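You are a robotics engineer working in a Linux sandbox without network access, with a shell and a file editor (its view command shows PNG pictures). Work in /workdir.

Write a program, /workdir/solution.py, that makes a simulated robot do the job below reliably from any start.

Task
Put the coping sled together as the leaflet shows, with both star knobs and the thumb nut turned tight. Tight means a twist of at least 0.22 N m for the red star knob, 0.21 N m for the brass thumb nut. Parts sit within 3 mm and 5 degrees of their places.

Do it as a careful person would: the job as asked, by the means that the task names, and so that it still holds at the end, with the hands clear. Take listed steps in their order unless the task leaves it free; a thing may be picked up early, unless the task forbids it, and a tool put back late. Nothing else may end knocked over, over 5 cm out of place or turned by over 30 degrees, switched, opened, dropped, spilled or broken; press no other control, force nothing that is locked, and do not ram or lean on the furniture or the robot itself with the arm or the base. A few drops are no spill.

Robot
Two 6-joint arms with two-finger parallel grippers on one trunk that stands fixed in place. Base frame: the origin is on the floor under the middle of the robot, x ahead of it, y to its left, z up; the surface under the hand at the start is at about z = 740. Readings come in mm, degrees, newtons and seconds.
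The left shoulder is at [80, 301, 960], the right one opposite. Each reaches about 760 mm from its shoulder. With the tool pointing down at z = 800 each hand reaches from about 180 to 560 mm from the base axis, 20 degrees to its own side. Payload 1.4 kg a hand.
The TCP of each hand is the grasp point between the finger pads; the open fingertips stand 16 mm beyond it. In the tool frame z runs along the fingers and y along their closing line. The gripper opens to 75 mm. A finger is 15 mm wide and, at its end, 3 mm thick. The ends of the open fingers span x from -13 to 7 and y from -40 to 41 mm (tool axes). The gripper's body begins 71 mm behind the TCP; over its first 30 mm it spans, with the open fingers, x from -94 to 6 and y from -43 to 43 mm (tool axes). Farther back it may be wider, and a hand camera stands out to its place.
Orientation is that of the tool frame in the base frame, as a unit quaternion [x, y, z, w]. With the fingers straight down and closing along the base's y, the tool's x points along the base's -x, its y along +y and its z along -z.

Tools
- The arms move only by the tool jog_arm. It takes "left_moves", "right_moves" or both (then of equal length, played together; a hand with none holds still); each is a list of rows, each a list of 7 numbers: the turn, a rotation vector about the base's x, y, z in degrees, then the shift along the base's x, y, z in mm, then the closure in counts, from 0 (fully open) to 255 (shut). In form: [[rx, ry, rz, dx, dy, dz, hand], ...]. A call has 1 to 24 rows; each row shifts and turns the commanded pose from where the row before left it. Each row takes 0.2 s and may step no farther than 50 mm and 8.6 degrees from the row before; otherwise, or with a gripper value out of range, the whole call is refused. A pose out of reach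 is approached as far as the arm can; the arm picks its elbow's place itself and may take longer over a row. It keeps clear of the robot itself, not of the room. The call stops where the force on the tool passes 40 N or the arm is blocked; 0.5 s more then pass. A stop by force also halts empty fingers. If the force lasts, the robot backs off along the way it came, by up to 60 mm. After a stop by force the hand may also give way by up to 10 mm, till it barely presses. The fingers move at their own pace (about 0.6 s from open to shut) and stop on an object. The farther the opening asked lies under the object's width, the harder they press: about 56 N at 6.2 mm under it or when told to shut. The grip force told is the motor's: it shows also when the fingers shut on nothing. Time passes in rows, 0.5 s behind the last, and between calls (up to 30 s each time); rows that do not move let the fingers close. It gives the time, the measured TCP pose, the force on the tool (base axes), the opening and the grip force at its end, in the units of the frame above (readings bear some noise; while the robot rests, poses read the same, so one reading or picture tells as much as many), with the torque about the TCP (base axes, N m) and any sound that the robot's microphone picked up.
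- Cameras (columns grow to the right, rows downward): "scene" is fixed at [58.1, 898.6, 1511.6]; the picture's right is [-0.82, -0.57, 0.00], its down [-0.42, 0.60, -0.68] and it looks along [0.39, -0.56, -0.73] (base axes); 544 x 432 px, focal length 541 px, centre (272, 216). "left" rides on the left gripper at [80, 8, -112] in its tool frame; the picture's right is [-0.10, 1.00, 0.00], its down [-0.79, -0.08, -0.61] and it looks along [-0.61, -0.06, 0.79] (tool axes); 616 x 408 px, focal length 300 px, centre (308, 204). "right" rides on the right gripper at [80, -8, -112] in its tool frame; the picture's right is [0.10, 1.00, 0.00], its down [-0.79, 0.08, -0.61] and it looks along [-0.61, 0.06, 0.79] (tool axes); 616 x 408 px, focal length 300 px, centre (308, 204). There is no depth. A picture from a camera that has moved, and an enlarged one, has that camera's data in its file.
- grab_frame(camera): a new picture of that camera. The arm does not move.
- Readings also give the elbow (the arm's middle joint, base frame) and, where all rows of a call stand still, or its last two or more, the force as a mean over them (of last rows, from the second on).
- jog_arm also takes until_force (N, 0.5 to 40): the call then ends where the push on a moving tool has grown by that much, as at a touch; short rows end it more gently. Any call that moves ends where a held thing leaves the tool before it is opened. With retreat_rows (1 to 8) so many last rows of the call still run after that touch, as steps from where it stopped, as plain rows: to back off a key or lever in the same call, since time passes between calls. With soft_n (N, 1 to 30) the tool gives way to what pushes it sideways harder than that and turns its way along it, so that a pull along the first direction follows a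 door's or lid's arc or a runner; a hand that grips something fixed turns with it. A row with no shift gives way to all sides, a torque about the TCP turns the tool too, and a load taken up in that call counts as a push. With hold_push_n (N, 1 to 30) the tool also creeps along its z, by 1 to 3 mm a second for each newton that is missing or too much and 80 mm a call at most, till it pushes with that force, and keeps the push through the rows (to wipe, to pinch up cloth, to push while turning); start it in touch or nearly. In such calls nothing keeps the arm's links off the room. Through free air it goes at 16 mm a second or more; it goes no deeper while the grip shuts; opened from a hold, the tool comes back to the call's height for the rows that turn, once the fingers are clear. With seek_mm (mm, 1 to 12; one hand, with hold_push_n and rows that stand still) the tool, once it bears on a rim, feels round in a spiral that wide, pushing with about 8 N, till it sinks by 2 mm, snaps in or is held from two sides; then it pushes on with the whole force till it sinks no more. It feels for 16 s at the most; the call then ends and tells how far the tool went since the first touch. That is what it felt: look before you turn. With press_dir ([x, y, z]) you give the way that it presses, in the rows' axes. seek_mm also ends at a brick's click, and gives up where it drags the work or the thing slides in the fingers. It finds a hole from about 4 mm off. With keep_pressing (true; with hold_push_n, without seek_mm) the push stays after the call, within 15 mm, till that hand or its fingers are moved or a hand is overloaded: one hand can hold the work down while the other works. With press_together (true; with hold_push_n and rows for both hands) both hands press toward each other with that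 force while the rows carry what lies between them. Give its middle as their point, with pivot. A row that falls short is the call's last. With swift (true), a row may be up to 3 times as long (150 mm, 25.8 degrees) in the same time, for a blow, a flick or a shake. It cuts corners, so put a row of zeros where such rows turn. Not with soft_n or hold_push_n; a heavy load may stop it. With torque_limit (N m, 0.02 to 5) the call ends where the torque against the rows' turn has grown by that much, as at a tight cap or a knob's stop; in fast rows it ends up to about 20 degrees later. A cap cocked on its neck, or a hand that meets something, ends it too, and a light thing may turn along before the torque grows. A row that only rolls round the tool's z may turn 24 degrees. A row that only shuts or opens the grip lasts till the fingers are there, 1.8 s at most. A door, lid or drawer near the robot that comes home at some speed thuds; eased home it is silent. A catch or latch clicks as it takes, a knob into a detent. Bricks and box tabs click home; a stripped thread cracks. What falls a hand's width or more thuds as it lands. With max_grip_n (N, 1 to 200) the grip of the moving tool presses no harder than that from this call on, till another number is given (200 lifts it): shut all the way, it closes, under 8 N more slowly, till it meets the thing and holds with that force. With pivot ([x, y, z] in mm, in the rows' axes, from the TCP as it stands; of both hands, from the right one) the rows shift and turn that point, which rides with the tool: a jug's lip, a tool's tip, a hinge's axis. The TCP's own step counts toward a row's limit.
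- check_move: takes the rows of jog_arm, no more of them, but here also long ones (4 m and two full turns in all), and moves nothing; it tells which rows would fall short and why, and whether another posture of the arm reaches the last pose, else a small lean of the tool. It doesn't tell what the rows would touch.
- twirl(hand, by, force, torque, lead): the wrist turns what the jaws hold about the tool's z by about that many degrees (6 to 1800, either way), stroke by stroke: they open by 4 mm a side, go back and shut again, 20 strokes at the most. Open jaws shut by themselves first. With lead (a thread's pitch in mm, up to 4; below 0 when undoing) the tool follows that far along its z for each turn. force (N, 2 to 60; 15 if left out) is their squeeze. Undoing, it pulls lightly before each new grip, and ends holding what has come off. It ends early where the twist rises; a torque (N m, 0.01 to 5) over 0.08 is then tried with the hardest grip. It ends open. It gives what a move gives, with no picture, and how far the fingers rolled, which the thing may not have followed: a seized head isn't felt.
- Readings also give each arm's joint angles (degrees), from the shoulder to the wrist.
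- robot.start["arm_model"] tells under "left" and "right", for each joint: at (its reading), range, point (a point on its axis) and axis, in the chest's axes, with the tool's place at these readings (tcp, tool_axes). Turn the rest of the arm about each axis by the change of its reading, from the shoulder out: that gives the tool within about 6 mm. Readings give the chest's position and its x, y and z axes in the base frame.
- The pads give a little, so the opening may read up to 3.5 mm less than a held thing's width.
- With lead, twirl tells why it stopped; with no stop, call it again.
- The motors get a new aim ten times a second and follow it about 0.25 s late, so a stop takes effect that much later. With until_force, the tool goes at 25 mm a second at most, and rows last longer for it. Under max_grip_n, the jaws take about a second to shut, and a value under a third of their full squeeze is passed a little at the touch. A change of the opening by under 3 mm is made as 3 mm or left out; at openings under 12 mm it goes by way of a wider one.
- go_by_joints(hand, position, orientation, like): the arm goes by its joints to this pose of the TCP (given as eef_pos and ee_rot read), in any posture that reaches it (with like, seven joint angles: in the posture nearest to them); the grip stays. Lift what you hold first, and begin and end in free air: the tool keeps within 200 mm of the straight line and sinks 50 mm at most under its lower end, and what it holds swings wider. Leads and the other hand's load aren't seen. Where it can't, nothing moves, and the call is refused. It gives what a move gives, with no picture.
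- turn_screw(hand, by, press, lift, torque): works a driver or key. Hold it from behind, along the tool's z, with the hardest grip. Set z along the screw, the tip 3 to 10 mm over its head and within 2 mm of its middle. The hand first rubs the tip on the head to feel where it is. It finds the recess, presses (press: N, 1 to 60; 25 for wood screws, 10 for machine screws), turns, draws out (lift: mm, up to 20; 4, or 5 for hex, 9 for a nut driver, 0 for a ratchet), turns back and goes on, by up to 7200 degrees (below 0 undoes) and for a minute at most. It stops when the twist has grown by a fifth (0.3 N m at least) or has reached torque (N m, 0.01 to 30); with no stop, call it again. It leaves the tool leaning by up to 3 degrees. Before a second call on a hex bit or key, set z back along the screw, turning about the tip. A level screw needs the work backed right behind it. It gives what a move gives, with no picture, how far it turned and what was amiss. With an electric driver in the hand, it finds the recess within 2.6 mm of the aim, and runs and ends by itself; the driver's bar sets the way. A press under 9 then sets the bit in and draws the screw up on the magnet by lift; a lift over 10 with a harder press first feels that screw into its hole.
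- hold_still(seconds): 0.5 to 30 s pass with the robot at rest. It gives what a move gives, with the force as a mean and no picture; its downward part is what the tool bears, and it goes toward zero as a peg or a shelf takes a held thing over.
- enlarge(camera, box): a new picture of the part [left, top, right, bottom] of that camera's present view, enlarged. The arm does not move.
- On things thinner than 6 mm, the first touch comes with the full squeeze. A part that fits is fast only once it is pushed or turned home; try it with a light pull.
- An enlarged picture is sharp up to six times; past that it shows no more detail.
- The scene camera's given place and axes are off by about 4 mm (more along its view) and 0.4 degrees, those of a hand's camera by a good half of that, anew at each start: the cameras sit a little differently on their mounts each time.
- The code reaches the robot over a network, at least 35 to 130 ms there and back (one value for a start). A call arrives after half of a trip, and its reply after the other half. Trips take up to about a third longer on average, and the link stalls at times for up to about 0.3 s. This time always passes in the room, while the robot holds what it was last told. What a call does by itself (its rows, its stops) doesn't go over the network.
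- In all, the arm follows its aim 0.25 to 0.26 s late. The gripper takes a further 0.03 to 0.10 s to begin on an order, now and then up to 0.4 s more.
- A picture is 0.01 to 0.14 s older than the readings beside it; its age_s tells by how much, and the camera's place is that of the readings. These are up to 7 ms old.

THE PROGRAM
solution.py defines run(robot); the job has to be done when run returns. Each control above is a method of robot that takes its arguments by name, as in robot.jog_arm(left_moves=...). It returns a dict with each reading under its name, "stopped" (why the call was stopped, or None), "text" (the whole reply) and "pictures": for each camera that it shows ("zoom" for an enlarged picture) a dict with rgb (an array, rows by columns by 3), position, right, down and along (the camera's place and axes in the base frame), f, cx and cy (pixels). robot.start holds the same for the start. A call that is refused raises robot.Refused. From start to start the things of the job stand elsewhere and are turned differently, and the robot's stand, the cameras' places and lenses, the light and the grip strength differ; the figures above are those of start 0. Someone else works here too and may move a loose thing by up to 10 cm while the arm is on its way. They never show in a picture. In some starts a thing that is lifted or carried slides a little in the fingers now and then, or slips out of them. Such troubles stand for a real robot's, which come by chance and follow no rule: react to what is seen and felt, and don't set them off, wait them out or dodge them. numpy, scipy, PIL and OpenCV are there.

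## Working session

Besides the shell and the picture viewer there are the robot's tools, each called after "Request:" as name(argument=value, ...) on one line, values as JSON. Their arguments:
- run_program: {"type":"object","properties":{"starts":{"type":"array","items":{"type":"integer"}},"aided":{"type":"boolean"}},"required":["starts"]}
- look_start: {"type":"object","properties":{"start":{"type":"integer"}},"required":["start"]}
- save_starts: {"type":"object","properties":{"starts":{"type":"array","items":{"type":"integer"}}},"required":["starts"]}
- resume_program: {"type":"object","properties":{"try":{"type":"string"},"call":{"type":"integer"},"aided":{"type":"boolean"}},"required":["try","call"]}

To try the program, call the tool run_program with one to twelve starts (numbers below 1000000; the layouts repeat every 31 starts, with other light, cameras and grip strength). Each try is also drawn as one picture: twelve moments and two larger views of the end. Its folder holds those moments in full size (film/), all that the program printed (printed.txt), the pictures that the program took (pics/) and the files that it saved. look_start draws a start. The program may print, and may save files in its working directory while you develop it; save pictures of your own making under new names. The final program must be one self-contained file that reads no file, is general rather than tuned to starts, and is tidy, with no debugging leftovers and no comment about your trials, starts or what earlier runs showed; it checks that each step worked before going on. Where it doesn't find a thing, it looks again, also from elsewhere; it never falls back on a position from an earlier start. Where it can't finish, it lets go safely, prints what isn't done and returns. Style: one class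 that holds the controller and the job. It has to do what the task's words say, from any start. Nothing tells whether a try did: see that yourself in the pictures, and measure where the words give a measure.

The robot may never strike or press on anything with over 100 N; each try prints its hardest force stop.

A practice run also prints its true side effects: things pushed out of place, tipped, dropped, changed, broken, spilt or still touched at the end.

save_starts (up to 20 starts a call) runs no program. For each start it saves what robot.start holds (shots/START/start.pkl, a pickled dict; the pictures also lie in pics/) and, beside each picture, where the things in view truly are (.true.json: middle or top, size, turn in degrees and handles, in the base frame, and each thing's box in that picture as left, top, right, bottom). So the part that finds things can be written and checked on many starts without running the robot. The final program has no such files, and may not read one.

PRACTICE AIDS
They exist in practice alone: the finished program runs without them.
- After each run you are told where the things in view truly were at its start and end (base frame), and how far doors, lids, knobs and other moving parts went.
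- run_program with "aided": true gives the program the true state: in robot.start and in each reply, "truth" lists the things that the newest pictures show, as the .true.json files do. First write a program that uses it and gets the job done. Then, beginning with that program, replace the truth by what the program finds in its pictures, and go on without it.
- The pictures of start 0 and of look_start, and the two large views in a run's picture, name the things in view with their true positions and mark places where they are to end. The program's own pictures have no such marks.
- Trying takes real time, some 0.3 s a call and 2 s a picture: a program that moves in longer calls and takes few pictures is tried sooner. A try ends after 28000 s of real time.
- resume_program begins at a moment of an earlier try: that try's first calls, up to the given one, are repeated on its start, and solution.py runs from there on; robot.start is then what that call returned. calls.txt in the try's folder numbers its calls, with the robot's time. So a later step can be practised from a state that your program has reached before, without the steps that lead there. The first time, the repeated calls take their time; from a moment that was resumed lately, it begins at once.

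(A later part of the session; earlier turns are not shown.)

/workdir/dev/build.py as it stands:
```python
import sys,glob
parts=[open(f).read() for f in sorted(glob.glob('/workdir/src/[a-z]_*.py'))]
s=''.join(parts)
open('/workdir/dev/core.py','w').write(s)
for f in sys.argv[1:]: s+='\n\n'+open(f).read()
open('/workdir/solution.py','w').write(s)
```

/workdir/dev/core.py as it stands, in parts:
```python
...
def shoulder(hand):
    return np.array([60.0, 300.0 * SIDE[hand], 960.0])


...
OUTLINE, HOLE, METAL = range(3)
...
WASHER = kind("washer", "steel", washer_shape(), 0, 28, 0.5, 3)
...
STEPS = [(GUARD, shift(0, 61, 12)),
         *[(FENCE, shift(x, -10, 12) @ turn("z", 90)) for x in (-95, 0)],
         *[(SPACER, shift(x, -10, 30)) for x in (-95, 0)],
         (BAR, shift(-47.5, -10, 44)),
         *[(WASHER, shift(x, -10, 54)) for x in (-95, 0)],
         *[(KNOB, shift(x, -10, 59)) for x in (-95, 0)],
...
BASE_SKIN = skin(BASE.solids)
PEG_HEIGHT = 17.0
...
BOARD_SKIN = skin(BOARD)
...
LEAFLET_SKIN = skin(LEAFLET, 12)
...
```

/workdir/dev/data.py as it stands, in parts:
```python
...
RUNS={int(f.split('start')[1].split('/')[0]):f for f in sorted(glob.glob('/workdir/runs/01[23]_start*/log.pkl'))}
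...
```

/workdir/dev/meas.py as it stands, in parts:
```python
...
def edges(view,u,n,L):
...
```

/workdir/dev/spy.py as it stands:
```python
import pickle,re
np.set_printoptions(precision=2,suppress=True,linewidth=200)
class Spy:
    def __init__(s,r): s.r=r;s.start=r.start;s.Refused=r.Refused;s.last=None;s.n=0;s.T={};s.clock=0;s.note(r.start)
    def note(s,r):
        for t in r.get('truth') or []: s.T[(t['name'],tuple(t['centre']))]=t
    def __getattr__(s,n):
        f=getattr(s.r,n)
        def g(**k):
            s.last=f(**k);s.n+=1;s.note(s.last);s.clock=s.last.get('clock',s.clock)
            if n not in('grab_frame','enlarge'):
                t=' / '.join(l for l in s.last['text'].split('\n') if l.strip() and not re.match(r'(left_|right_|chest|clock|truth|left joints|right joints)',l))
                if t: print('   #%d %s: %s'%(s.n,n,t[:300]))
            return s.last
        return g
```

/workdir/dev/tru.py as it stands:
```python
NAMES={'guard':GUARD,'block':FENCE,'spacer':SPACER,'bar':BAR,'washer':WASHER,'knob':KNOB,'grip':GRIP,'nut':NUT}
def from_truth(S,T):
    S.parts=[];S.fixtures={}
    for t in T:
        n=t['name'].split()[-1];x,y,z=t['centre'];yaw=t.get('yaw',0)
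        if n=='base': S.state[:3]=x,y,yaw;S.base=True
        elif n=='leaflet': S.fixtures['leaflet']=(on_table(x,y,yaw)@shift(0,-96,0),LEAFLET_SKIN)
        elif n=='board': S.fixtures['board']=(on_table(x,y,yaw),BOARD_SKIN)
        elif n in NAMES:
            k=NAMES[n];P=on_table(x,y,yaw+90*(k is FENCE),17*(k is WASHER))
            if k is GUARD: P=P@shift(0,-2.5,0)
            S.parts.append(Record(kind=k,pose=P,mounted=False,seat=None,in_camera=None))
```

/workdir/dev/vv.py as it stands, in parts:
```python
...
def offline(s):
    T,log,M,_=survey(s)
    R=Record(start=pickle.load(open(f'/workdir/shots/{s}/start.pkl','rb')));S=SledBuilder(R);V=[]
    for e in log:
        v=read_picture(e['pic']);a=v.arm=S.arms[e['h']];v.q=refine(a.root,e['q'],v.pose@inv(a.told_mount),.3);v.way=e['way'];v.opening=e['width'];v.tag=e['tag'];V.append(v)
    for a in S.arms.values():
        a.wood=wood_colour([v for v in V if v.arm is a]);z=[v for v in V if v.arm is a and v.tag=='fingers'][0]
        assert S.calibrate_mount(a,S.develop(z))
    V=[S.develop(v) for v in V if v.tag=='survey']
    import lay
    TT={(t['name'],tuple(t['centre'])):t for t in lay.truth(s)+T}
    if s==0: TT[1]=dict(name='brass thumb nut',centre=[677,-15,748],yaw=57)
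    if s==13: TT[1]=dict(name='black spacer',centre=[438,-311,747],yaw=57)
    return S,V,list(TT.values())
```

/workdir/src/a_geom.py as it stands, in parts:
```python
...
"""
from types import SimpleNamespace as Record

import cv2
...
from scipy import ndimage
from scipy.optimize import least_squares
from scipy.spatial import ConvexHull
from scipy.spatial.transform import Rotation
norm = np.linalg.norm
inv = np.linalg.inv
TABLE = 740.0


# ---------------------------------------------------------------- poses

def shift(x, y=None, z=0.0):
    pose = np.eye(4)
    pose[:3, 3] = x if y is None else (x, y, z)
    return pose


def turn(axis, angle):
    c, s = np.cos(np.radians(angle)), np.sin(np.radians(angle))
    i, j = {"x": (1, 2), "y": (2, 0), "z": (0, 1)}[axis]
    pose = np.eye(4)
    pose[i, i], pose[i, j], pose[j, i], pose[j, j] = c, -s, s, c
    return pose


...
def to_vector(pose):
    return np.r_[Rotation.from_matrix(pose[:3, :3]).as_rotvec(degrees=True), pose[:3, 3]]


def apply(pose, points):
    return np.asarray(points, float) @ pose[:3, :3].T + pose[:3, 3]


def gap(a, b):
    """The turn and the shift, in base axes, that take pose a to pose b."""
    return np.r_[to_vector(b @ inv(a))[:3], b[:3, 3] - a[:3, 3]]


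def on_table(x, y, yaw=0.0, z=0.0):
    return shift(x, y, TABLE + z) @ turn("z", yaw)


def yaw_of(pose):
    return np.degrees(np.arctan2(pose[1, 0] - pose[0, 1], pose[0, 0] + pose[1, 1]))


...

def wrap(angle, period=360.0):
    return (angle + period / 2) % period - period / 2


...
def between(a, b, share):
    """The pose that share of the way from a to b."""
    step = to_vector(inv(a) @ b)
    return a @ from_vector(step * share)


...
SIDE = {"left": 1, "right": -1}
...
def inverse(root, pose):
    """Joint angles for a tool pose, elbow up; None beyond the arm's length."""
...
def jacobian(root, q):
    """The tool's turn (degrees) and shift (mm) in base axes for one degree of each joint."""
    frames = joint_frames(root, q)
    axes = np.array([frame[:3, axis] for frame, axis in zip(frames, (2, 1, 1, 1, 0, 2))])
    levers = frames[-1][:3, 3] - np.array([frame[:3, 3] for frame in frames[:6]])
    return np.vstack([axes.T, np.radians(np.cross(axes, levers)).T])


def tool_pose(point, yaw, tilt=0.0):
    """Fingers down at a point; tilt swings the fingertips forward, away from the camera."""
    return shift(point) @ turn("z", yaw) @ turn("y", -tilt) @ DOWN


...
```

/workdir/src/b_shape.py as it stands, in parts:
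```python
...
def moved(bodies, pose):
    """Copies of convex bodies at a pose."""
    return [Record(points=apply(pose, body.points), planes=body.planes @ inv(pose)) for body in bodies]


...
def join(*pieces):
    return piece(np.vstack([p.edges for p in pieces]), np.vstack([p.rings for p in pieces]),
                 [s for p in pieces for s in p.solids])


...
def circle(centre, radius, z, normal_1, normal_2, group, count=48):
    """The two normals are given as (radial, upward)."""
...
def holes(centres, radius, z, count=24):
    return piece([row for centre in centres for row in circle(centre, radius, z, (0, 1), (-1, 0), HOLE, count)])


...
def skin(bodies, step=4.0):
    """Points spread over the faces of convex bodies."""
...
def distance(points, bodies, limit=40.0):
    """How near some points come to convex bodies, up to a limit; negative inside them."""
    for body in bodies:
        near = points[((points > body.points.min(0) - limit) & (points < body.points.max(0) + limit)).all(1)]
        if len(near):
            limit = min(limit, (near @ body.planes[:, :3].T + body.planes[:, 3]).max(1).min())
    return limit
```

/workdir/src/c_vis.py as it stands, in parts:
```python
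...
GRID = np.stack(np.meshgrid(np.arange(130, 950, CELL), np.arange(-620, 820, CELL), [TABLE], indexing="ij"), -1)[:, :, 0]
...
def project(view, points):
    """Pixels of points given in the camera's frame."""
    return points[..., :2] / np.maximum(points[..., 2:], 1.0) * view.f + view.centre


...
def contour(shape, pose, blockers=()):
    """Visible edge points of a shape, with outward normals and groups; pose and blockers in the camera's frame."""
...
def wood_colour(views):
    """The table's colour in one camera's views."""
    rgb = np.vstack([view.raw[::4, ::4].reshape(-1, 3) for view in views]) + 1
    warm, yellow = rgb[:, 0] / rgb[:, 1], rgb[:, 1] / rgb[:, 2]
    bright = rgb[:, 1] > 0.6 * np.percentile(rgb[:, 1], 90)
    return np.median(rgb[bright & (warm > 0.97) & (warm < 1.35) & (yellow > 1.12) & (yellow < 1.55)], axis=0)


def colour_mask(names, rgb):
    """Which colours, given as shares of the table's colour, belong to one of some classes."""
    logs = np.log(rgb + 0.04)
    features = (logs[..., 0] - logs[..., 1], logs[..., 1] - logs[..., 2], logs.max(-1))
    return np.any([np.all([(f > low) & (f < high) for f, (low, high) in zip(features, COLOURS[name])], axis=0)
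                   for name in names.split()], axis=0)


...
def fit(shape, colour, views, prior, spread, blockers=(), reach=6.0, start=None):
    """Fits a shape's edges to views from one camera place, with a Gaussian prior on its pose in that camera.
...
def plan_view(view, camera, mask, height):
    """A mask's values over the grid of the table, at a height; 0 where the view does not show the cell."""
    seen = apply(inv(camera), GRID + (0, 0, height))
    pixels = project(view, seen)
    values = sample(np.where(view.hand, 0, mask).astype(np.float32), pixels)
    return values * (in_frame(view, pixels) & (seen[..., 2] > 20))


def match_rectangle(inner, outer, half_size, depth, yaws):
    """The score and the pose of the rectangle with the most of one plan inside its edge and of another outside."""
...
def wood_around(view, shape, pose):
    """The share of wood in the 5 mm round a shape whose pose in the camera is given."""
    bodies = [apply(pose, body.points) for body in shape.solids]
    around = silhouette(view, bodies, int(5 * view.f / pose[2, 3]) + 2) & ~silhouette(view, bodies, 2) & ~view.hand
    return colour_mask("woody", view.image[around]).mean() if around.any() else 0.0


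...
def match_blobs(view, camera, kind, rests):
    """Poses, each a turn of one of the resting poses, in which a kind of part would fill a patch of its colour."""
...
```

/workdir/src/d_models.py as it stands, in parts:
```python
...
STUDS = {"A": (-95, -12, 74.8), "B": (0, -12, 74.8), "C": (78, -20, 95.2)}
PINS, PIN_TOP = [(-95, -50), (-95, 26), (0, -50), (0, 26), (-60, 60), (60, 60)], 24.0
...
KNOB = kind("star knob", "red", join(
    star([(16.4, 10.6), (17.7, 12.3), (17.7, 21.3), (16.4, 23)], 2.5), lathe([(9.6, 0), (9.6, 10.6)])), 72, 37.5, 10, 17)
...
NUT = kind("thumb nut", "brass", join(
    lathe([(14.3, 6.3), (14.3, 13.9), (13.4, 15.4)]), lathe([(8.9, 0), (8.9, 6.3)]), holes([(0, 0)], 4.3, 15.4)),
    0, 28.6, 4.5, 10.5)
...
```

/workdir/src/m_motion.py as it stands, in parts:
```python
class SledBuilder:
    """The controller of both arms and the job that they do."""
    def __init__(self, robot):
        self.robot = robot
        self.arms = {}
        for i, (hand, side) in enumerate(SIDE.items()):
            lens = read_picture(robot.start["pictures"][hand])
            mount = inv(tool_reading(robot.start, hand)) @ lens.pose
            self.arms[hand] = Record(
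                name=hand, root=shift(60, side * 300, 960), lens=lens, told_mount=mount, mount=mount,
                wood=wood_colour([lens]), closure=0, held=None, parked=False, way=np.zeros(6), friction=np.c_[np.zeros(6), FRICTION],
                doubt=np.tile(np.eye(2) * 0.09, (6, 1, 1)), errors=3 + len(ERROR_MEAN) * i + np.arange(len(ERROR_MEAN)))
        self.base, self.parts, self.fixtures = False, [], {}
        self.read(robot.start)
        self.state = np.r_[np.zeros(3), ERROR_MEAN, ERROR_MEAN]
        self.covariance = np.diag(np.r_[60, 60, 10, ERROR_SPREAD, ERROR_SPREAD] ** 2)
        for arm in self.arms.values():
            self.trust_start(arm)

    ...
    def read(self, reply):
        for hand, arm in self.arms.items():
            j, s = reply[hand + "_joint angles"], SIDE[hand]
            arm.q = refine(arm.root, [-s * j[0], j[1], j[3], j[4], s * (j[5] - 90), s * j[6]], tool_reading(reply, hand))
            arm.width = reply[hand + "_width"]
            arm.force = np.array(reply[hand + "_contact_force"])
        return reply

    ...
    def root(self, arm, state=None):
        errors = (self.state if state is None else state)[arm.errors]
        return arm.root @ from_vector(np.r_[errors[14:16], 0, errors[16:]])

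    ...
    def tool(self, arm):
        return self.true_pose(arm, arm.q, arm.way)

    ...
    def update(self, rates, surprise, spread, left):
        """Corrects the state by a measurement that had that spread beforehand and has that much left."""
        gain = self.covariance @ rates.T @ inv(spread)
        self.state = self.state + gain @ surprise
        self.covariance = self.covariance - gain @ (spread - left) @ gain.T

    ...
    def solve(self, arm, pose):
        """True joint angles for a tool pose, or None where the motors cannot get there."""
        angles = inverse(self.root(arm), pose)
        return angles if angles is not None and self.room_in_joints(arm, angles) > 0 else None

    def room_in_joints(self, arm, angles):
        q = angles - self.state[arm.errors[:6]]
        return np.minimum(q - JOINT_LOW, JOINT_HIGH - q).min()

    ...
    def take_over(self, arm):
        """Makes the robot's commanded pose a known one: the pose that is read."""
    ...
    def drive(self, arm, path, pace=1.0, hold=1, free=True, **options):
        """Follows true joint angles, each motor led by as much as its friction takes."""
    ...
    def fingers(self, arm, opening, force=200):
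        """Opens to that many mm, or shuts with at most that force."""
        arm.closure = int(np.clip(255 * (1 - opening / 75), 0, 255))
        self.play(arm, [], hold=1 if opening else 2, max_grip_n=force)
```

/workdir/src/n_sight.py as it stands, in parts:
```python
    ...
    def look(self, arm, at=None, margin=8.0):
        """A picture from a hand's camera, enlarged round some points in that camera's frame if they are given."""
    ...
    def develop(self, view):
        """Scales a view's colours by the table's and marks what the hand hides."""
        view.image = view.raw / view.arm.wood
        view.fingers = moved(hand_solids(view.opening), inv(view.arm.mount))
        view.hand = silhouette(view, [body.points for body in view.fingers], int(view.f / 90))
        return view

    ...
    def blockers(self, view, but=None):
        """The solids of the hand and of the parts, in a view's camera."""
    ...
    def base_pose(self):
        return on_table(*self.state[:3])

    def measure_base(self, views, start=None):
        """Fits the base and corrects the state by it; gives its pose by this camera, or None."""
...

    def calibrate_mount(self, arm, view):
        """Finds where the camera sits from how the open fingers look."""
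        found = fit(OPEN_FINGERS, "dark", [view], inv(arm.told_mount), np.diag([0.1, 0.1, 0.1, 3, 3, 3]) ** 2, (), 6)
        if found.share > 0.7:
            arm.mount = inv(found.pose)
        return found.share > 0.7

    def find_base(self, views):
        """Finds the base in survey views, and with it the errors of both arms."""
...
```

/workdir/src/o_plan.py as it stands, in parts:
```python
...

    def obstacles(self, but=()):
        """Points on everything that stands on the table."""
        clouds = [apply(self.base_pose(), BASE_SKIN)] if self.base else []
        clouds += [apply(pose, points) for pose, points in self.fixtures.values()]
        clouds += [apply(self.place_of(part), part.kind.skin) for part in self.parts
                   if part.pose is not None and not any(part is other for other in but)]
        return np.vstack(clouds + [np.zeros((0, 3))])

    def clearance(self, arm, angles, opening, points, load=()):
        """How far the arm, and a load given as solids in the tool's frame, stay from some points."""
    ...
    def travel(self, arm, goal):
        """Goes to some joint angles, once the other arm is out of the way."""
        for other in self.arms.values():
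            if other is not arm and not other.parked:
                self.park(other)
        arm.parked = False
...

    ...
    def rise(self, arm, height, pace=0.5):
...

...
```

View /tmp/m.png

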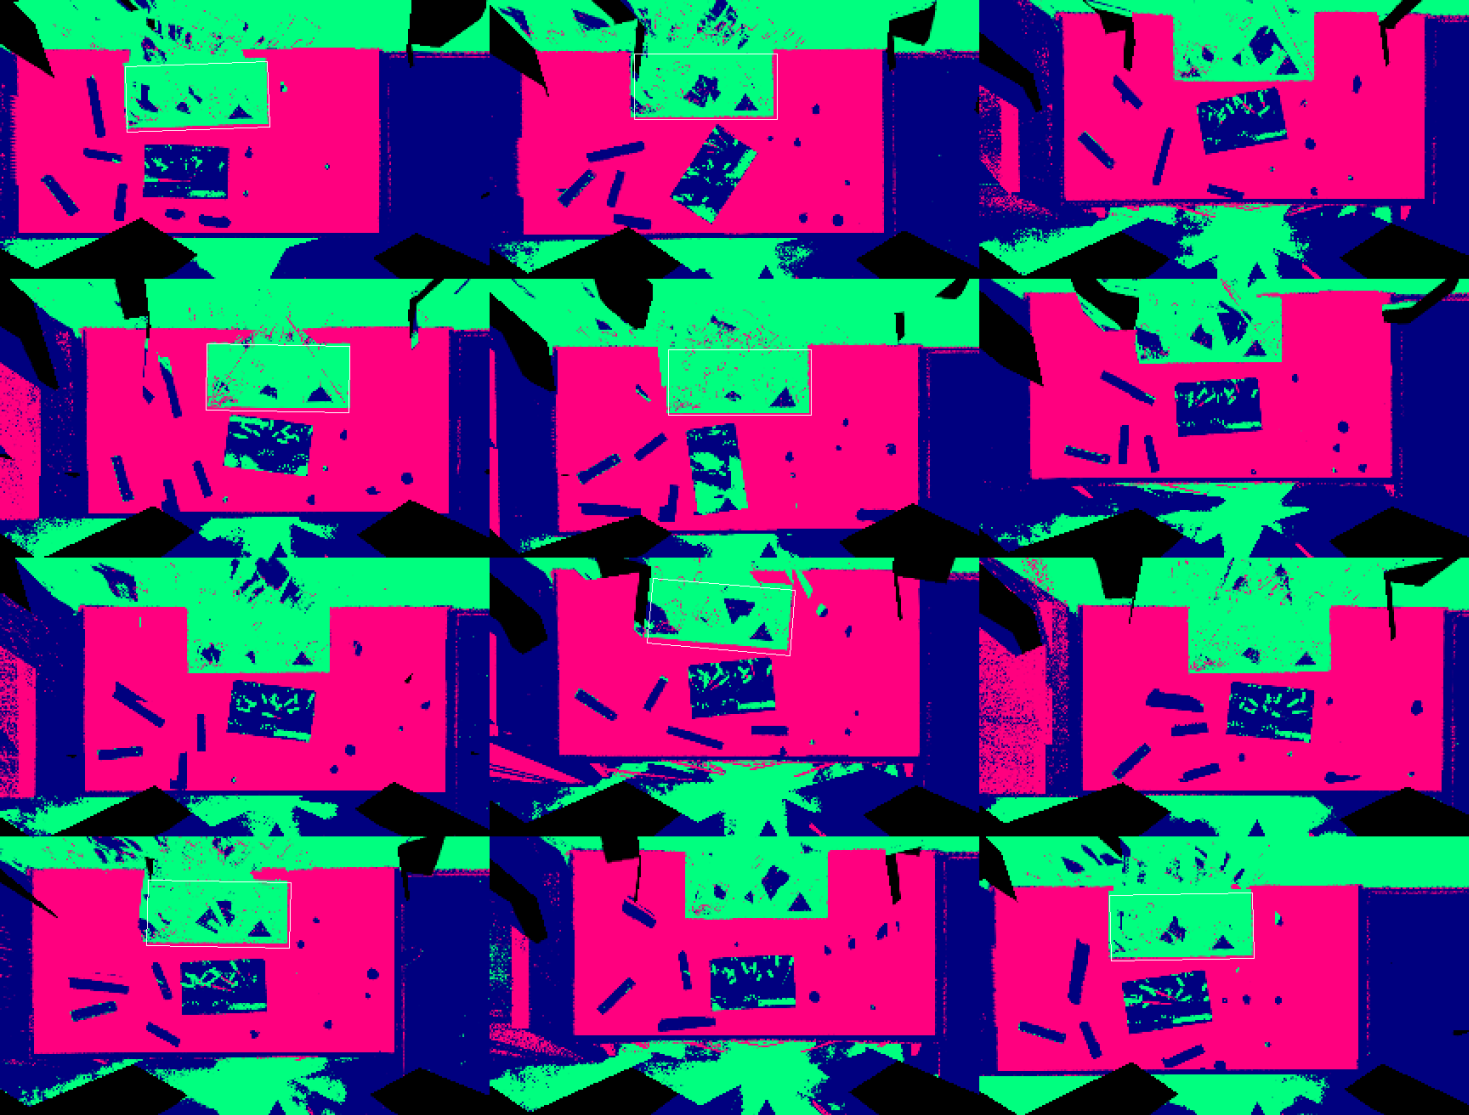

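```bash
cd /workdir && cat > src/p_survey.py <<'E'

    # ------------------------------------------------------------ finding things

    def survey(self, stations):
        """Takes pictures of the table from stations given as swing, reach, height, yaw and tilt."""
        views = []
        for arm in sorted(self.arms.values(), key=lambda arm: arm.parked):
            side = SIDE[arm.name]
            self.fingers(arm, 75)
            for swing, reach, height, yaw, tilt in stations:
                point = apply(arm.root @ turn("z", side * swing), (reach, 0, 0))
                goal = self.solve(arm, tool_pose((*point[:2], TABLE + height), side * yaw, tilt))
                if goal is not None and self.travel(arm, goal):
                    views.append(self.look(arm))
                    if arm.mount is arm.told_mount:
                        self.calibrate_mount(arm)
        return views

    def map_table(self, views):
        """Finds the table's top and the leaflet that stands on it."""
        wood, white = (np.max([plan_view(view, self.camera(view), colour_mask(name, view.image), 0) for view in views], 0)
                       for name in ("wood", "white"))
        score, pose = match_rectangle(white * (1 - wood), wood, (210, 96), 25, range(-178, 0, 2))
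        if score > 0.3:
            self.fixtures["leaflet"] = pose @ shift(0, -96, 0), LEAFLET_SKIN
        labels, _ = ndimage.label(ndimage.binary_opening(wood > 0.5, iterations=2))
        top = labels == np.bincount(labels[labels > 0]).argmax()
        self.table = ConvexHull(GRID[top][:, :2]).equations

    def inside_table(self, points):
        """How far some points stay from the table's edge."""
        return -(np.atleast_2d(points)[:, :2] @ self.table[:, :2].T + self.table[:, 2]).max()

    def sightings(self, view, kinds=KINDS):
        """The loose parts that a view seems to show, each with a measure of how sure that is."""
        camera, seen = self.camera(view), []
        for kind in kinds:
            for overlap, pose in match_blobs(view, camera, kind, [(shift(0, 0, PEG_HEIGHT * (kind is WASHER)), kind.period)]):
                beyond_base = (np.abs(apply(inv(self.base_pose()), pose[:3, 3])[:2]) - (125, 75)).max()
                if beyond_base < 0 or self.inside_table(pose[:3, 3]) < 0 or self.behind_leaflet(pose[:3, 3]):
                    continue
                found = fit(kind.shape, kind.rim, [view], inv(camera) @ pose, np.diag([1, 1, 8, 5, 5, 4.0]) ** 2,
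                            view.fingers, 5)
                sure = overlap * found.share * wood_around(view, kind.shape, found.pose)
                if sure > 0.15:
                    seen.append(Record(kind=kind, pose=levelled(camera @ found.pose), sure=sure,
                                       weight=(sure / found.pose[2, 3]) ** 2))
        return seen

    def behind_leaflet(self, point):
        if "leaflet" not in self.fixtures:
            return False
        x, y, _ = apply(inv(self.fixtures["leaflet"][0]), point)
        return abs(x) < 210 and y > 0

    def find_parts(self, views):
        """Gives each loose part the place where most views show one of its kind."""
        seen = sorted((s for view in views for s in self.sightings(view)), key=lambda s: -s.weight)
        groups = []
        for s in seen:
            group = next((g for g in groups if g[0].kind is s.kind and apart(g[0].pose, s.pose) < 28), None)
            groups.append([s]) if group is None else group.append(s)
        loose = [part for part in self.parts if not part.mounted]
        for part in loose:
            part.pose = None
        for group in sorted(groups, key=lambda g: -sum(s.sure ** 2 for s in g)):
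            kind, pose = group[0].kind, group[0].pose.copy()
            pose[:3, 3] = np.average([s.pose[:3, 3] for s in group], 0, [s.weight for s in group])
            part = next((part for part in loose if part.kind is kind and part.pose is None), None)
            others = self.obstacles(fixed=False)
            if part and distance(others, moved(kind.shape.solids, pose)) > -2:
                part.pose = pose

    def find_board(self):
        """The peg board lies under the two washers."""
        poses = [part.pose for part in self.parts if part.kind is WASHER and part.pose is not None]
        if "board" not in self.fixtures and len(poses) == 2 and abs(apart(*poses) - 60) < 15:
            a, b = (pose[:2, 3] for pose in poses)
            self.fixtures["board"] = on_table(*(a + b) / 2, np.degrees(np.arctan2(*(b - a)[::-1]))), BOARD_SKIN
E
python3 - <<'E'
p='/workdir/src/a_geom.py';s=open(p).read()
s=s.replace('''def wrap(angle''','''def levelled(pose):
    return shift(pose[:3, 3]) @ turn("z", yaw_of(pose))


def apart(a, b):
    """The distance between two poses along the table."""
    return norm(a[:2, 3] - b[:2, 3])


def wrap(angle''')
open(p,'w').write(s)
p='/workdir/src/m_motion.py';s=open(p).read()
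s=s.replace("        self.base, self.parts, self.fixtures = False, [], {}\n","""        self.parts = [Record(kind=kind, pose=None, mounted=False, seat=None, in_camera=None) for kind, _ in STEPS]
        self.base, self.table, self.fixtures = False, None, {}
""")
open(p,'w').write(s)
p='/workdir/src/o_plan.py';s=open(p).read()
s=s.replace('''    def obstacles(self, but=()):
        """Points on everything that stands on the table."""
        clouds = [apply(self.base_pose(), BASE_SKIN)] if self.base else []
        clouds += [apply(pose, points) for pose, points in self.fixtures.values()]
''','''    def obstacles(self, but=(), fixed=True):
        """Points on everything that stands on the table, or on the parts alone."""
        clouds = [apply(self.base_pose(), BASE_SKIN)] if self.base and fixed else []
        clouds += [apply(pose, points) for pose, points in self.fixtures.values() if fixed]
''')
open(p,'w').write(s)
p='/workdir/src/n_sight.py';s=open(p).read()
s=s.replace('''    def calibrate_mount(self, arm, view):
        """Finds where the camera sits from how the open fingers look."""
''','''    def calibrate_mount(self, arm):
        """Finds where the camera sits from how the open fingers look."""
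        view = self.look(arm, apply(inv(arm.told_mount), [(0, y, z) for y in (-45, 45) for z in (-15, 15)]))
''').replace('''            arm.mount = inv(found.pose)
        return found.share > 0.7
''','''            arm.mount = inv(found.pose)
''')
open(p,'w').write(s)
p='/workdir/dev/vv.py';s=open(p).read()
s=s.replace("        assert S.calibrate_mount(a,S.develop(z))","        S.look=lambda *k:S.develop(z);S.calibrate_mount(a);assert a.mount is not a.told_mount")
open(p,'w').write(s)
E
cat > dev/s5.py <<'E'
from vv import *
exec(open('tru.py').read())
for s in sorted(RUNS):
    S,V,T=offline(s);t=time.time();S.base=S.find_base(V);S.map_table(V);S.find_parts(V);S.find_board();t=time.time()-t
    P,F=S.parts,S.fixtures;st=S.state.copy();from_truth(S,T);out=[]
    for p in P:
        c=[q for q in S.parts if q.kind is p.kind]
        if p.pose is None: out.append('--');continue
        q=min(c,key=lambda q:apart(q.pose,p.pose));out.append('%.0f/%.0f'%(apart(q.pose,p.pose),wrap(yaw_of(inv(q.pose)@p.pose),p.kind.period) if p.kind.period>100 else p.pose[2,3]-q.pose[2,3]))
    print(s,'%.1fs'%t,' '.join(out),[(k,gap(F[k][0],S.fixtures[k][0])[2:5].round()) if k in S.fixtures else (k,F[k][0][:2,3].round()) for k in F])
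a=S.arms['left'];print(project(a.lens,apply(inv(a.told_mount), [(0, y, z) for y in (-45, 45) for z in (-15, 15)])))
E
cd dev; python3 s5.py
```

```text
0 5.7s 4/0 4/-0 3/-0 7/-2 2/-1 4/0 2/2 2/3 2/3 4/3 2/1 4/2 [('leaflet', array([  0., -10.,  -1.])), ('board', array([ 0., -2.,  1.]))]
1 6.1s 14/1 8/-0 8/0 5/-3 8/-3 10/0 4/2 5/-0 3/3 4/1 4/-0 6/-0 [('leaflet', array([  0.,  -6., -11.])), ('board', array([-1., -2., -4.]))]
2 6.0s 7/0 3/0 6/-0 5/-2 4/-2 5/0 3/1 3/2 4/2 4/3 5/1 6/1 [('leaflet', array([709.,  40.])), ('board', array([ 1., -3., -0.]))]
3 5.8s 1/1 1/-0 6/-0 7/-2 2/-3 1/0 6/1 6/3 7/1 6/2 9/-0 9/-1 [('leaflet', array([-1., -8.,  9.])), ('board', array([1., 1., 6.]))]
5 5.8s -- 6/1 3/0 1/-1 3/-3 5/1 1/-0 1/-1 0/2 2/3 3/1 3/0 [('leaflet', array([ 0., -6., -6.])), ('board', array([-0.,  0.,  0.]))]
6 5.9s 9/-180 1/0 3/1 3/-3 5/-2 4/0 4/1 4/1 3/2 4/2 4/1 5/1 [('leaflet', array([699., 135.])), ('board', array([-180.,   -4.,    2.]))]
8 5.7s 9/-0 7/-0 7/1 2/-2 7/-1 10/0 2/3 1/3 4/0 1/1 3/0 3/-1 [('leaflet', array([609.,  55.])), ('board', array([ 1.,  0., -2.]))]
9 6.0s 6/0 6/1 5/1 9/-3 7/-2 8/0 7/2 5/4 6/3 8/1 10/1 6/1 [('leaflet', array([  1., -15.,  -4.])), ('board', array([ 2., -4.,  3.]))]
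10 5.9s 4/-0 3/-0 3/0 1/-2 1/-1 6/-1 1/2 1/1 2/3 2/4 1/-1 1/1 [('leaflet', array([609.,  -5.])), ('board', array([-0., -1.,  1.]))]
11 6.4s 7/1 6/0 6/0 4/-2 7/-2 8/0 4/2 4/4 3/5 3/2 3/2 5/1 [('leaflet', array([-1., -9., -2.])), ('board', array([523., -82.]))]
13 6.0s 6/1 6/-0 7/1 6/-2 8/-2 5/0 3/1 2/3 5/1 4/2 5/-0 5/-0 [('leaflet', array([704.,  30.])), ('board', array([179.,  -3.,   0.]))]
15 6.0s 5/0 1/1 6/0 2/-3 2/-2 8/0 1/3 1/4 1/2 4/1 1/1 4/-1 [('leaflet', array([ 1., -7., -3.])), ('board', array([179.,  -0.,  -0.]))]
[[204.14 219.97]
 [220.28 181.48]
 [416.74 203.88]
 [399.24 166.58]]
```

```bash
cd /workdir && cat > src/q_grasp.py <<'E'

    # ------------------------------------------------------------ choosing grasps

    def effort(self, arm, pose, opening, points, rise, bound=np.inf):
        """How awkward it is to come down by a rise to a tool pose; infinite if that is over a bound."""
        path, joints, room = [], np.inf, np.inf
        for height in np.linspace(0, rise, 4):
            path.append(self.solve(arm, shift(0, 0, height) @ pose))
            joints = min(joints, 0 if path[-1] is None else self.room_in_joints(arm, path[-1]))
            if joints < 3 or 25 / joints > bound:
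                return np.inf
        for angles in path:
            room = min(room, self.clearance(arm, angles, opening, points))
            if room < 2 or 25 / joints + 15 / room > bound:
                return np.inf
        return 25 / joints + 15 / room

    def options(self, kind, pose, points, rise, free_turn=False):
        """For each arm and each way to hold a part at a pose: the least effort and the heading that has it."""
        points = points[(points[:, 2] > pose[2, 3] + 1) & (norm(points[:, :2] - pose[:2, 3], axis=1) < 420)]
        step = 15 if free_turn or not kind.period else min(kind.period, 180) / (2 if kind is KNOB else 1)
        best = {}
        for arm in self.arms.values():
            for tilt, cost in TILTS.items():
                for heading in np.arange(0, 360, step) + 90 * (kind is KNOB):
                    key = arm.name, tilt, heading * (kind.period == 360)
                    bound = best.get(key, (30,))[0]
                    effort = cost + self.effort(arm, pose @ grasp_on(kind, heading, tilt), kind.width + 16, points, rise,
                                                bound - cost)
                    if effort < bound:
                        best[key] = effort, heading
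        return best

    @staticmethod
    def link(starts, ends, target):
        """The cheapest way to take a part with one set of options and leave it at a target with another."""
        ways = [Record(cost=starts[key][0] + ends[key][0], hand=key[0], tilt=key[1], heading=starts[key][1],
                       target=target @ turn("z", ends[key][1] - starts[key][1])) for key in starts if key in ends]
        return min(ways, key=lambda way: way.cost, default=Record(cost=np.inf))

    def spots(self, kind, points, wish, count):
        """Free places on the table for a part: those with the least of a function of the place."""
        cells = GRID[::4, ::4].reshape(-1, 3)
        near, found = cKDTree(points[:, :2]), []
        for cell in cells[np.argsort(wish(cells))]:
            if all(norm(cell - pose[:3, 3]) > 45 for pose in found):
                for yaw in range(0, kind.period, 45) if kind.period > 100 else [0]:
                    outline = apply(on_table(*cell[:2], yaw), kind.skin[::5])
                    if self.inside_table(outline) > 20 and near.query(outline[:, :2])[0].min() > 24:
                        found.append(on_table(*cell[:2], yaw))
            if len(found) >= count:
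                break
        return found

    def spans(self, points):
        """How far some points are from the left and from the right shoulder."""
        return np.array([norm(points[..., :2] - arm.root[:2, 3], axis=-1) for arm in self.arms.values()])

    def plan(self, part, seat):
        """The next carry that brings a part to its seat: straight there, or to a spot where it is taken anew."""
        kind, points, target = part.kind, self.obstacles([part]), self.base_pose() @ seat
        starts = self.options(kind, part.pose, points, HOVER)
        ends = self.options(kind, target, points, entries(seat)[0] + 25, kind is KNOB)
        best = self.link(starts, ends, target)
        best.seated = True
        if best.cost > RELAY_COST + 6:
            for spot in self.spots(kind, points, lambda cells: self.spans(cells).max(0) + abs(cells[:, 0] - 380), 12):
                there = self.options(kind, spot, points, HOVER)
                way = self.link(starts, there, spot)
                way.cost += RELAY_COST + self.link(there, ends, target).cost
                way.seated = False
                best = min(best, way, key=lambda way: way.cost)
        return best if best.cost < np.inf else None
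E
cat > src/r_handle.py <<'E'

    # ------------------------------------------------------------ taking and leaving parts

    def move(self, arm, pose, pace=0.4, **options):
        """Takes the tool straight to a pose nearby."""
        here = self.tool(arm)
        path = [inverse(self.root(arm), between(here, pose, share))
                for share in np.linspace(0, 1, int(norm(gap(here, pose)[3:]) / 10) + 2)[1:]]
        return all(q is not None for q in path) and self.drive(arm, path, pace, **options)

    def nudge(self, arm, point, step, tolerance):
        """Turns the tool about a point and shifts it by a small step, with as few joints as will do."""
        here = self.angles(arm)
        rates = jacobian(self.root(arm), here)
        rates[3:] += np.cross(np.radians(rates[:3].T), point - self.tool(arm)[:3, 3]).T
        rates, step, best = rates / tolerance[:, None], step / tolerance, (np.inf, None)
        for chosen in product((0, 1), repeat=6):
            used = rates * chosen
            change = np.linalg.solve(used.T @ used + np.eye(6) * 0.02, used.T @ step)
            change *= np.abs(change) > 0.04
            noise = np.where(change * arm.way < 0, 0.07, 0.03) * (change != 0)
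            cost = norm(rates @ change - step) ** 2 + norm(rates * noise) ** 2
            best = min(best, (cost, change), key=lambda choice: choice[0])
        return self.drive(arm, [here + best[1]], hold=2)

    def close_up(self, arm, kind, in_camera, margin=8.0):
        return self.look(arm, apply(in_camera, kind.skin), margin)

    def notice(self, view):
        """Brings the places of the loose parts up to date with a view; gives the parts that it shows."""
        loose = [part for part in self.parts if part.pose is not None and not part.mounted]
        pairs = [(apart(part.pose, s.pose), part, s) for s in self.sightings(view) for part in loose if part.kind is s.kind]
        shown, used = [], []
        for moved_by, part, s in sorted(pairs, key=lambda pair: pair[0]):
            if moved_by < (135 if s.sure > 0.4 else 25) and not any(p is part for p in shown) and not any(u is s for u in used):
                if distance(self.obstacles([part], fixed=False), moved(part.kind.shape.solids, s.pose)) > -2:
                    shown.append(part)
                    used.append(s)
                    part.pose = s.pose if s.sure > 0.3 else part.pose
        return shown

    def measure_loose(self, arm, part, doubt):
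        """Fits a part that lies within some mm of where it is thought to be; tells whether it is there."""
        kind = part.kind
        view = self.close_up(arm, kind, inv(self.tool(arm) @ arm.mount) @ part.pose, 6 + doubt)
        camera = self.camera(view)
        found = fit(kind.shape, kind.rim, [view], inv(camera) @ part.pose,
                    np.diag([0.6, 0.6, doubt * 100 / kind.radius, doubt, doubt, doubt]) ** 2, self.blockers(view, part), doubt)
        if found.share > 0.5:
            part.pose = levelled(camera @ found.pose)
        return found.share > 0.5

    def measure_held(self, arm, doubt=1.0):
        """Fits the part between the fingers; tells whether it is still there."""
        part = arm.held
        if abs(arm.width + 1.5 - part.kind.width) > 4:
            return False
        view = self.close_up(arm, part.kind, part.in_camera, 5 + 2 * doubt)
        to_part = np.kron(np.eye(2), (arm.mount @ part.in_camera)[:3, :3].T)
        spread = to_part @ np.diag(np.array([0.4, 1, 0.6, 1, 0.6, 1]) * doubt) ** 2 @ to_part.T
        spread[2, 2] += (3 * doubt * (part.kind is KNOB)) ** 2
        found = fit(part.kind.shape, part.kind.rim, [view], part.in_camera, spread, view.fingers, 1 + 1.5 * doubt)
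        if found.share > 0.5:
            part.in_camera = found.pose
        return found.share > 0.5

    def held_pose(self, arm):
        return self.tool(arm) @ arm.mount @ arm.held.in_camera

    def tool_for(self, arm, pose):
        """The tool's pose that puts the held part at a pose."""
        return pose @ inv(arm.mount @ arm.held.in_camera)

    def take(self, part, way):
        """Picks a part up; False if it is not where it was, or does not stay in the fingers."""
        arm, kind, planned = self.arms[way.hand], part.kind, part.pose
        grasp = grasp_on(kind, way.heading, way.tilt)
        arm.closure = closure_for(kind.width + 20)
        if not self.travel(arm, self.solve(arm, shift(0, 0, HOVER) @ part.pose @ grasp)):
            return False
        shown = self.notice(self.look(arm))
        if any(p is part for p in shown) and apart(part.pose, planned) > 20:
            return False
        if not self.measure_loose(arm, part, 3 if any(p is part for p in shown) else 8):
            part.pose = None
            return False
        part.pose = nearest_twin(kind, part.pose, planned)
        if self.effort(arm, part.pose @ grasp, kind.width + 16, self.around(part), HOVER) == np.inf:
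            return False
        self.move(arm, shift(0, 0, 10) @ part.pose @ grasp, hold=2)
        self.measure_loose(arm, part, 2)
        part.pose = nearest_twin(kind, part.pose, planned)
        self.move(arm, part.pose @ grasp, hold=2)
        self.fingers(arm, 0)
        arm.held, part.in_camera = part, inv(self.tool(arm) @ arm.mount) @ part.pose
        if not self.measure_held(arm, 2.5):
            self.let_go(arm)
            return False
        part.pose = None
        self.rise(arm, HOVER)
        return self.measure_held(arm, 1.5)

    def around(self, part):
        points = self.obstacles([part])
        return points[points[:, 2] > part.pose[2, 3] + 1]

    def let_go(self, arm, rise=HOVER):
        part = arm.held
        part.pose, arm.held = levelled(self.held_pose(arm)), None
        self.fingers(arm, part.kind.width + 14)
        self.rise(arm, rise)

    def set_down(self, arm, pose):
        """Leaves the held part on the table."""
        if not self.travel(arm, self.solve(arm, shift(0, 0, 30) @ self.tool_for(arm, pose))) or not self.measure_held(arm):
            return False
        self.move(arm, shift(0, 0, 6) @ self.tool_for(arm, pose))
        self.move(arm, shift(0, 0, -3) @ self.tool_for(arm, pose), 0.15, free=False)
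        part = arm.held
        self.let_go(arm)
        return self.measure_loose(arm, part, 4)

    # ------------------------------------------------------------ putting parts on the studs and pins

    def misfit(self, arm, goal):
        """Looks at the base; gives the held part's pose and the step to a goal given in the base's frame."""
        to_camera = inv(self.tool(arm) @ arm.mount) @ self.base_pose()
        tips = np.array([*STUDS.values(), *[(*p, PIN_TOP) for p in PINS]])
        tips = tips[norm(tips[:, :2] - goal[:2, 3], axis=1) < max(arm.held.kind.radius, 30)]
        views = [self.look(arm), self.look(arm, apply(to_camera, tips), 20)]
        base = self.measure_base(views)
        if base is None:
            return None, None
        here = self.held_pose(arm)
        step = gap(here, nearest_twin(arm.held.kind, base @ goal, here, seated=True))
        return here, step

    def align(self, arm, goal, tolerance):
        """Brings the held part to a goal, to within a tolerance at its holes."""
        span = max(np.abs(arm.held.kind.shape.edges[arm.held.kind.shape.edges[:, 12] == HOLE, 0]).max(initial=0) - 4, 1)
        scale = np.array([0.8, 0.8, min(57 / span, 8) * 0.3, 0.3, 0.3, 1.2])
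        for _ in range(8):
            here, step = self.misfit(arm, goal)
            if here is None:
                return False
            if norm(step[3:5]) + span * np.radians(abs(step[2])) < tolerance and norm(step[:2]) < 2 and abs(step[5]) < 2.5:
                return True
            self.nudge(arm, here[:3, 3], step, scale)
        return False

    def lower(self, arm, depth, pace=0.2):
        """Goes straight down; tells how far the tool stayed behind."""
        goal = shift(0, 0, -depth) @ self.tool(arm)
        self.move(arm, goal, pace, hold=2, free=False)
        return self.tool(arm)[2, 3] - goal[2, 3]

    def thread_on(self, arm, seat):
        """Puts the held part over its studs and pins and takes it down to its seat."""
        levels = entries(seat)
        start = self.tool_for(arm, self.base_pose() @ shift(0, 0, levels[0] + 22) @ seat)
        if not self.travel(arm, self.solve(arm, start)) or not self.measure_held(arm):
            return False
        here, step = self.misfit(arm, shift(0, 0, levels[0] + 11) @ seat)
        self.move(arm, self.tool_for(arm, self.base_pose() @ shift(0, 0, levels[0] + 11) @ seat), hold=2)
        for level, below in zip(levels, levels[1:] + [-6]):
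            if not self.align(arm, shift(0, 0, level + 4) @ seat, 0.7):
                return False
            self.lower(arm, 12)
            here, step = self.misfit(arm, shift(0, 0, level - 8) @ seat)
            if arm.held.kind in (KNOB, NUT):
                return True
            self.lower(arm, level - 8 - below - 4, 0.3)
        self.misfit(arm, seat)
        return True
E
python3 - <<'E'
p='/workdir/src/d_models.py';s=open(p).read()
s+='''

HOVER = 50.0
TILTS = {15: 0.0, 5: 1.5, 25: 0.7, 35: 2.5, 45: 5.0, 55: 9.0}
RELAY_COST = 4.0
# Where the hands look from: swing and reach from the shoulder, height, yaw and tilt; mirrored for the right arm.
STATIONS = ((30, 300, 250, 30, 0), (25, 420, 200, 10, 5), (-10, 300, 250, -10, 0), (-15, 430, 190, -40, 10),
            (-45, 380, 220, -20, 0), (-40, 420, 200, -75, 0), (5, 200, 250, 30, -10))


def grasp_on(kind, heading, tilt):
    """The tool's pose in a part's frame."""
    t = np.radians(tilt)
    height = kind.tips + 15.5 * np.cos(t) + 6 * np.sin(t)
    back = kind.lead + (height - kind.pinch) * np.tan(t)
    return shift(0, kind.place, height) @ turn("z", heading) @ tool_pose((-back, 0, 0), 0, tilt)


def nearest_twin(kind, pose, other, seated=False):
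    """Of the turns of a part about its axis that look the same, or sit the same, the one nearest to another pose."""
    angle = yaw_of(inv(pose) @ other)
    return pose @ turn("z", angle - (wrap(angle, kind.period) if kind.period > 100 * seated else 0))


def entries(seat):
    """The heights over its seat at which a part meets the tips of its studs and of its pins."""
    tips = [top for x, y, top in STUDS.values() if abs(y - seat[1, 3]) < 1 and abs(x - seat[0, 3]) < 50][:1]
    return [top - seat[2, 3] for top in tips + [PIN_TOP] * int(seat[2, 3] < PIN_TOP and seat[0, 3] < 50)]


def closure_for(opening):
    return int(np.clip(255 * (1 - opening / 75), 0, 255))
'''
open(p,'w').write(s)
p='/workdir/src/a_geom.py';s=open(p).read()
s=s.replace("from types import","from itertools import product\nfrom types import").replace("import ConvexHull","import ConvexHull, cKDTree").replace("from scipy.optimize import least_squares\n","")
open(p,'w').write(s)
p='/workdir/src/m_motion.py';s=open(p).read()
s=s.replace("arm.closure = int(np.clip(255 * (1 - opening / 75), 0, 255))","arm.closure = closure_for(opening)")
open(p,'w').write(s)
E
grep -n "in (KNOB" -r src; cat > dev/trace.py <<'E'
import time,os
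def _wrap(name,fmt):
    f=getattr(SledBuilder,name)
    def g(S,*a,**k):
        t=time.process_time();r=f(S,*a,**k)
        try: m=fmt(S,r,*a,**k)
        except Exception as e: m='fmt error %r'%e
        if m is not None: print('[%d %.0fs] %s %s'%(S.robot.n,S.robot.clock,name,m))
        return r
    setattr(SledBuilder,name,g)
LASTFIT=[None]
_fit=fit
def fit(shape,colour,views,prior,spread,blockers=(),reach=6.0,start=None):
    r=_fit(shape,colour,views,prior,spread,blockers,reach,start);r.d=to_vector(inv(prior)@r.pose);LASTFIT[0]=r
    if DRAW and getattr(views[-1],'n',None) is not None and reach!=5:
        v=views[-1];im=v.raw.astype(np.uint8).copy();P,N,G=contour(shape,r.pose,blockers)
        for u,g in zip(project(v,apply(r.pose,P)),G):
            if abs(u).max()<1e4: cv2.circle(im,(int((u[0]-.5)*16),int((u[1]-.5)*16)),16,[(0,255,0),(0,255,255),(255,255,0),(255,0,255)][g],-1,cv2.LINE_AA,4)
        cv2.imwrite('f%04d_%s.jpg'%(v.n,colour.split()[0]),im[...,::-1])
    return r
DRAW=1
_look=SledBuilder.look
def look(S,*a,**k):
    v=_look(S,*a,**k);v.n=S.robot.n;return v
SledBuilder.look=look
def _f():
    r=LASTFIT[0];return 'share %.2f n %d d %s'%(r.share,r.count,r.d.round(1))
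E
cat > dev/t15.py <<'E'
_wrap('measure_loose',lambda S,r,*a:_f())
_wrap('measure_held',lambda S,r,arm,*a:'%s w %.1f %s'%(r,arm.width,_f()))
_wrap('misfit',lambda S,r,arm,goal:'z%.0f %s | %s'%(goal[2,3],r[1],_f()))
_wrap('lower',lambda S,r,arm,d,*a:'%.0f lag %.1f F %s'%(d,r,arm.force))
_wrap('plan',lambda S,r,p,s:'%s %s'%(p.kind.name,r and (r.hand,r.tilt,r.heading,round(r.cost,1),r.seated,r.target[:3,3],round(yaw_of(r.target)))))
def run(robot):
    robot=Spy(robot);S=SledBuilder(robot)
    for arm in S.arms.values(): S.take_over(arm)
    V=S.survey(STATIONS)
    for arm in S.arms.values(): arm.wood=wood_colour([v for v in V if v.arm is arm])
    V=[S.develop(v) for v in V]
    S.base=S.find_base(V);S.map_table(V);S.find_parts(V);S.find_board()
    print(S.base,S.state[:3],[(p.kind.name,None if p.pose is None else p.pose[:3,3].round()) for p in S.parts])
    for part,(kind,seat) in list(zip(S.parts,STEPS))[:9]:
        for _ in range(4):
            way=S.plan(part,seat)
            if way is None: return
            arm=S.arms[way.hand]
            if not S.take(part,way):
                print('take failed')
                if arm.held or part.pose is None: return
                continue
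            if not way.seated:
                print('set down',S.set_down(arm,way.target));continue
            seat=inv(S.base_pose())@way.target;seat=kind_seat(S,part,seat)
            if not S.thread_on(arm,seat): print('thread_on failed');return
            if kind is KNOB: return
            S.let_go(arm,entries(seat)[0]+20);part.mounted=True;part.seat=seat;S.look(arm)
            break
def kind_seat(S,part,seat):
    s=STEPS[[p is part for p in S.parts].index(True)][1]
    return nearest_twin(part.kind,s,seat,True)
E
sed -i 's/arm.held.kind in (KNOB, NUT)/arm.held.kind.name in (KNOB.name, NUT.name)/' src/r_handle.py
python3 dev/build.py dev/spy.py dev/trace.py dev/t15.py
cat > dev/p1.py <<'E'
from vv import *
for s in sorted(RUNS):
    S,V,T=offline(s);S.base=S.find_base(V);S.map_table(V);S.find_parts(V);S.find_board();out=[];t=time.time()
    for part,(kind,seat) in zip(S.parts,STEPS):
        if part.pose is not None:
            w=S.plan(part,seat);out.append('--' if w is None else '%s%d%s:%.0f'%(w.hand[0],w.tilt,'' if w.seated else '*',w.cost))
        else: out.append('??')
        part.mounted=True;part.seat=seat;part.pose=np.eye(4)
    print(s,'%.0fs'%(time.time()-t),' '.join(out),flush=True)
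E
cd dev; python3 p1.py
```

```text
src/r_handle.py:170:            if arm.held.kind in (KNOB, NUT):
0 8s l35:11 l15:3 l15:3 l35:8 l15:3 l15:3 l15:3 l15:3 l15:3 l15:3 l15:3 --
1 3s l15:2 l15:3 l15:4 r25:5 l25:5 l15:2 l15:3 l15:3 l15:3 r25:6 l25:4 r35:7
2 5s -- l15:3 l35:9 l15:3 r35:9 l25:4 l35:8 r35:8 l25:4 r35:11 r35:8 r35:8
3 5s l15*:11 l25:5 l15:4 r15:3 l15:3 l15:3 r15:3 r25:4 r15:3 l15:2 r35:8 l35:8
5 3s ?? l15:3 l15:4 l15:3 r25:5 l15:2 l15:2 l15:2 l15:2 r25:5 r25:5 r25:4
6 7s -- l15:3 l15:3 l15:3 l35:8 l15:3 l35:8 l25:4 r15*:8 r15*:9 r35:8 r35:8
8 5s l15*:15 l15:3 l15:4 r35:8 r15:3 l15:3 r35:8 r15:3 r35:8 r15:3 r15:3 r15:3
9 14s -- l15:4 l25:4 l25:4 r15*:10 l25:5 l35:7 r15*:10 l15:3 r45:14 -- r35:8
10 4s l35*:22 l15:3 r25:4 l15:4 r15:3 l15:5 r25:4 r15:3 l15:3 r15:3 r15:3 r15:3
11 11s -- l15:3 l15:3 r15*:10 r45:14 l15:3 l35:8 l35:7 l15:2 l25:4 r35:7 r35:8
13 7s l45:13 l15:3 -- r35:8 -- l15:3 r35:8 r25:4 r35:8 r35:7 r25:4 r25:4
15 5s l15:3 l15:4 l15:3 l15:3 l15:3 l15:2 l25:4 l15:3 l15:2 r45*:20 l15:3 l25:4
```

```bash
cd /workdir && python3 - <<'E'
p='/workdir/src/a_geom.py';s=open(p).read()
s=s.replace("from types import SimpleNamespace as Record\n","").replace('''TABLE = 740.0
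''','''TABLE = 740.0


class Record:
    """A bundle of named values."""

    def __init__(self, **values):
        self.__dict__.update(values)
''')
open(p,'w').write(s)
p='/workdir/src/r_handle.py';s=open(p).read()
s=s.replace("arm.held.kind.name in (KNOB.name, NUT.name)","arm.held.kind in (KNOB, NUT)").replace("not any(p is part for p in shown) and not any(u is s for u in used)","part not in shown and s not in used").replace("any(p is part for p in shown)","part in shown")
open(p,'w').write(s)
p='/workdir/src/o_plan.py';s=open(p).read()
s=s.replace("not any(part is other for other in but)","part not in but")
open(p,'w').write(s)
E
python3 dev/build.py dev/spy.py dev/trace.py dev/t15.py
```

```text
(no output)
```

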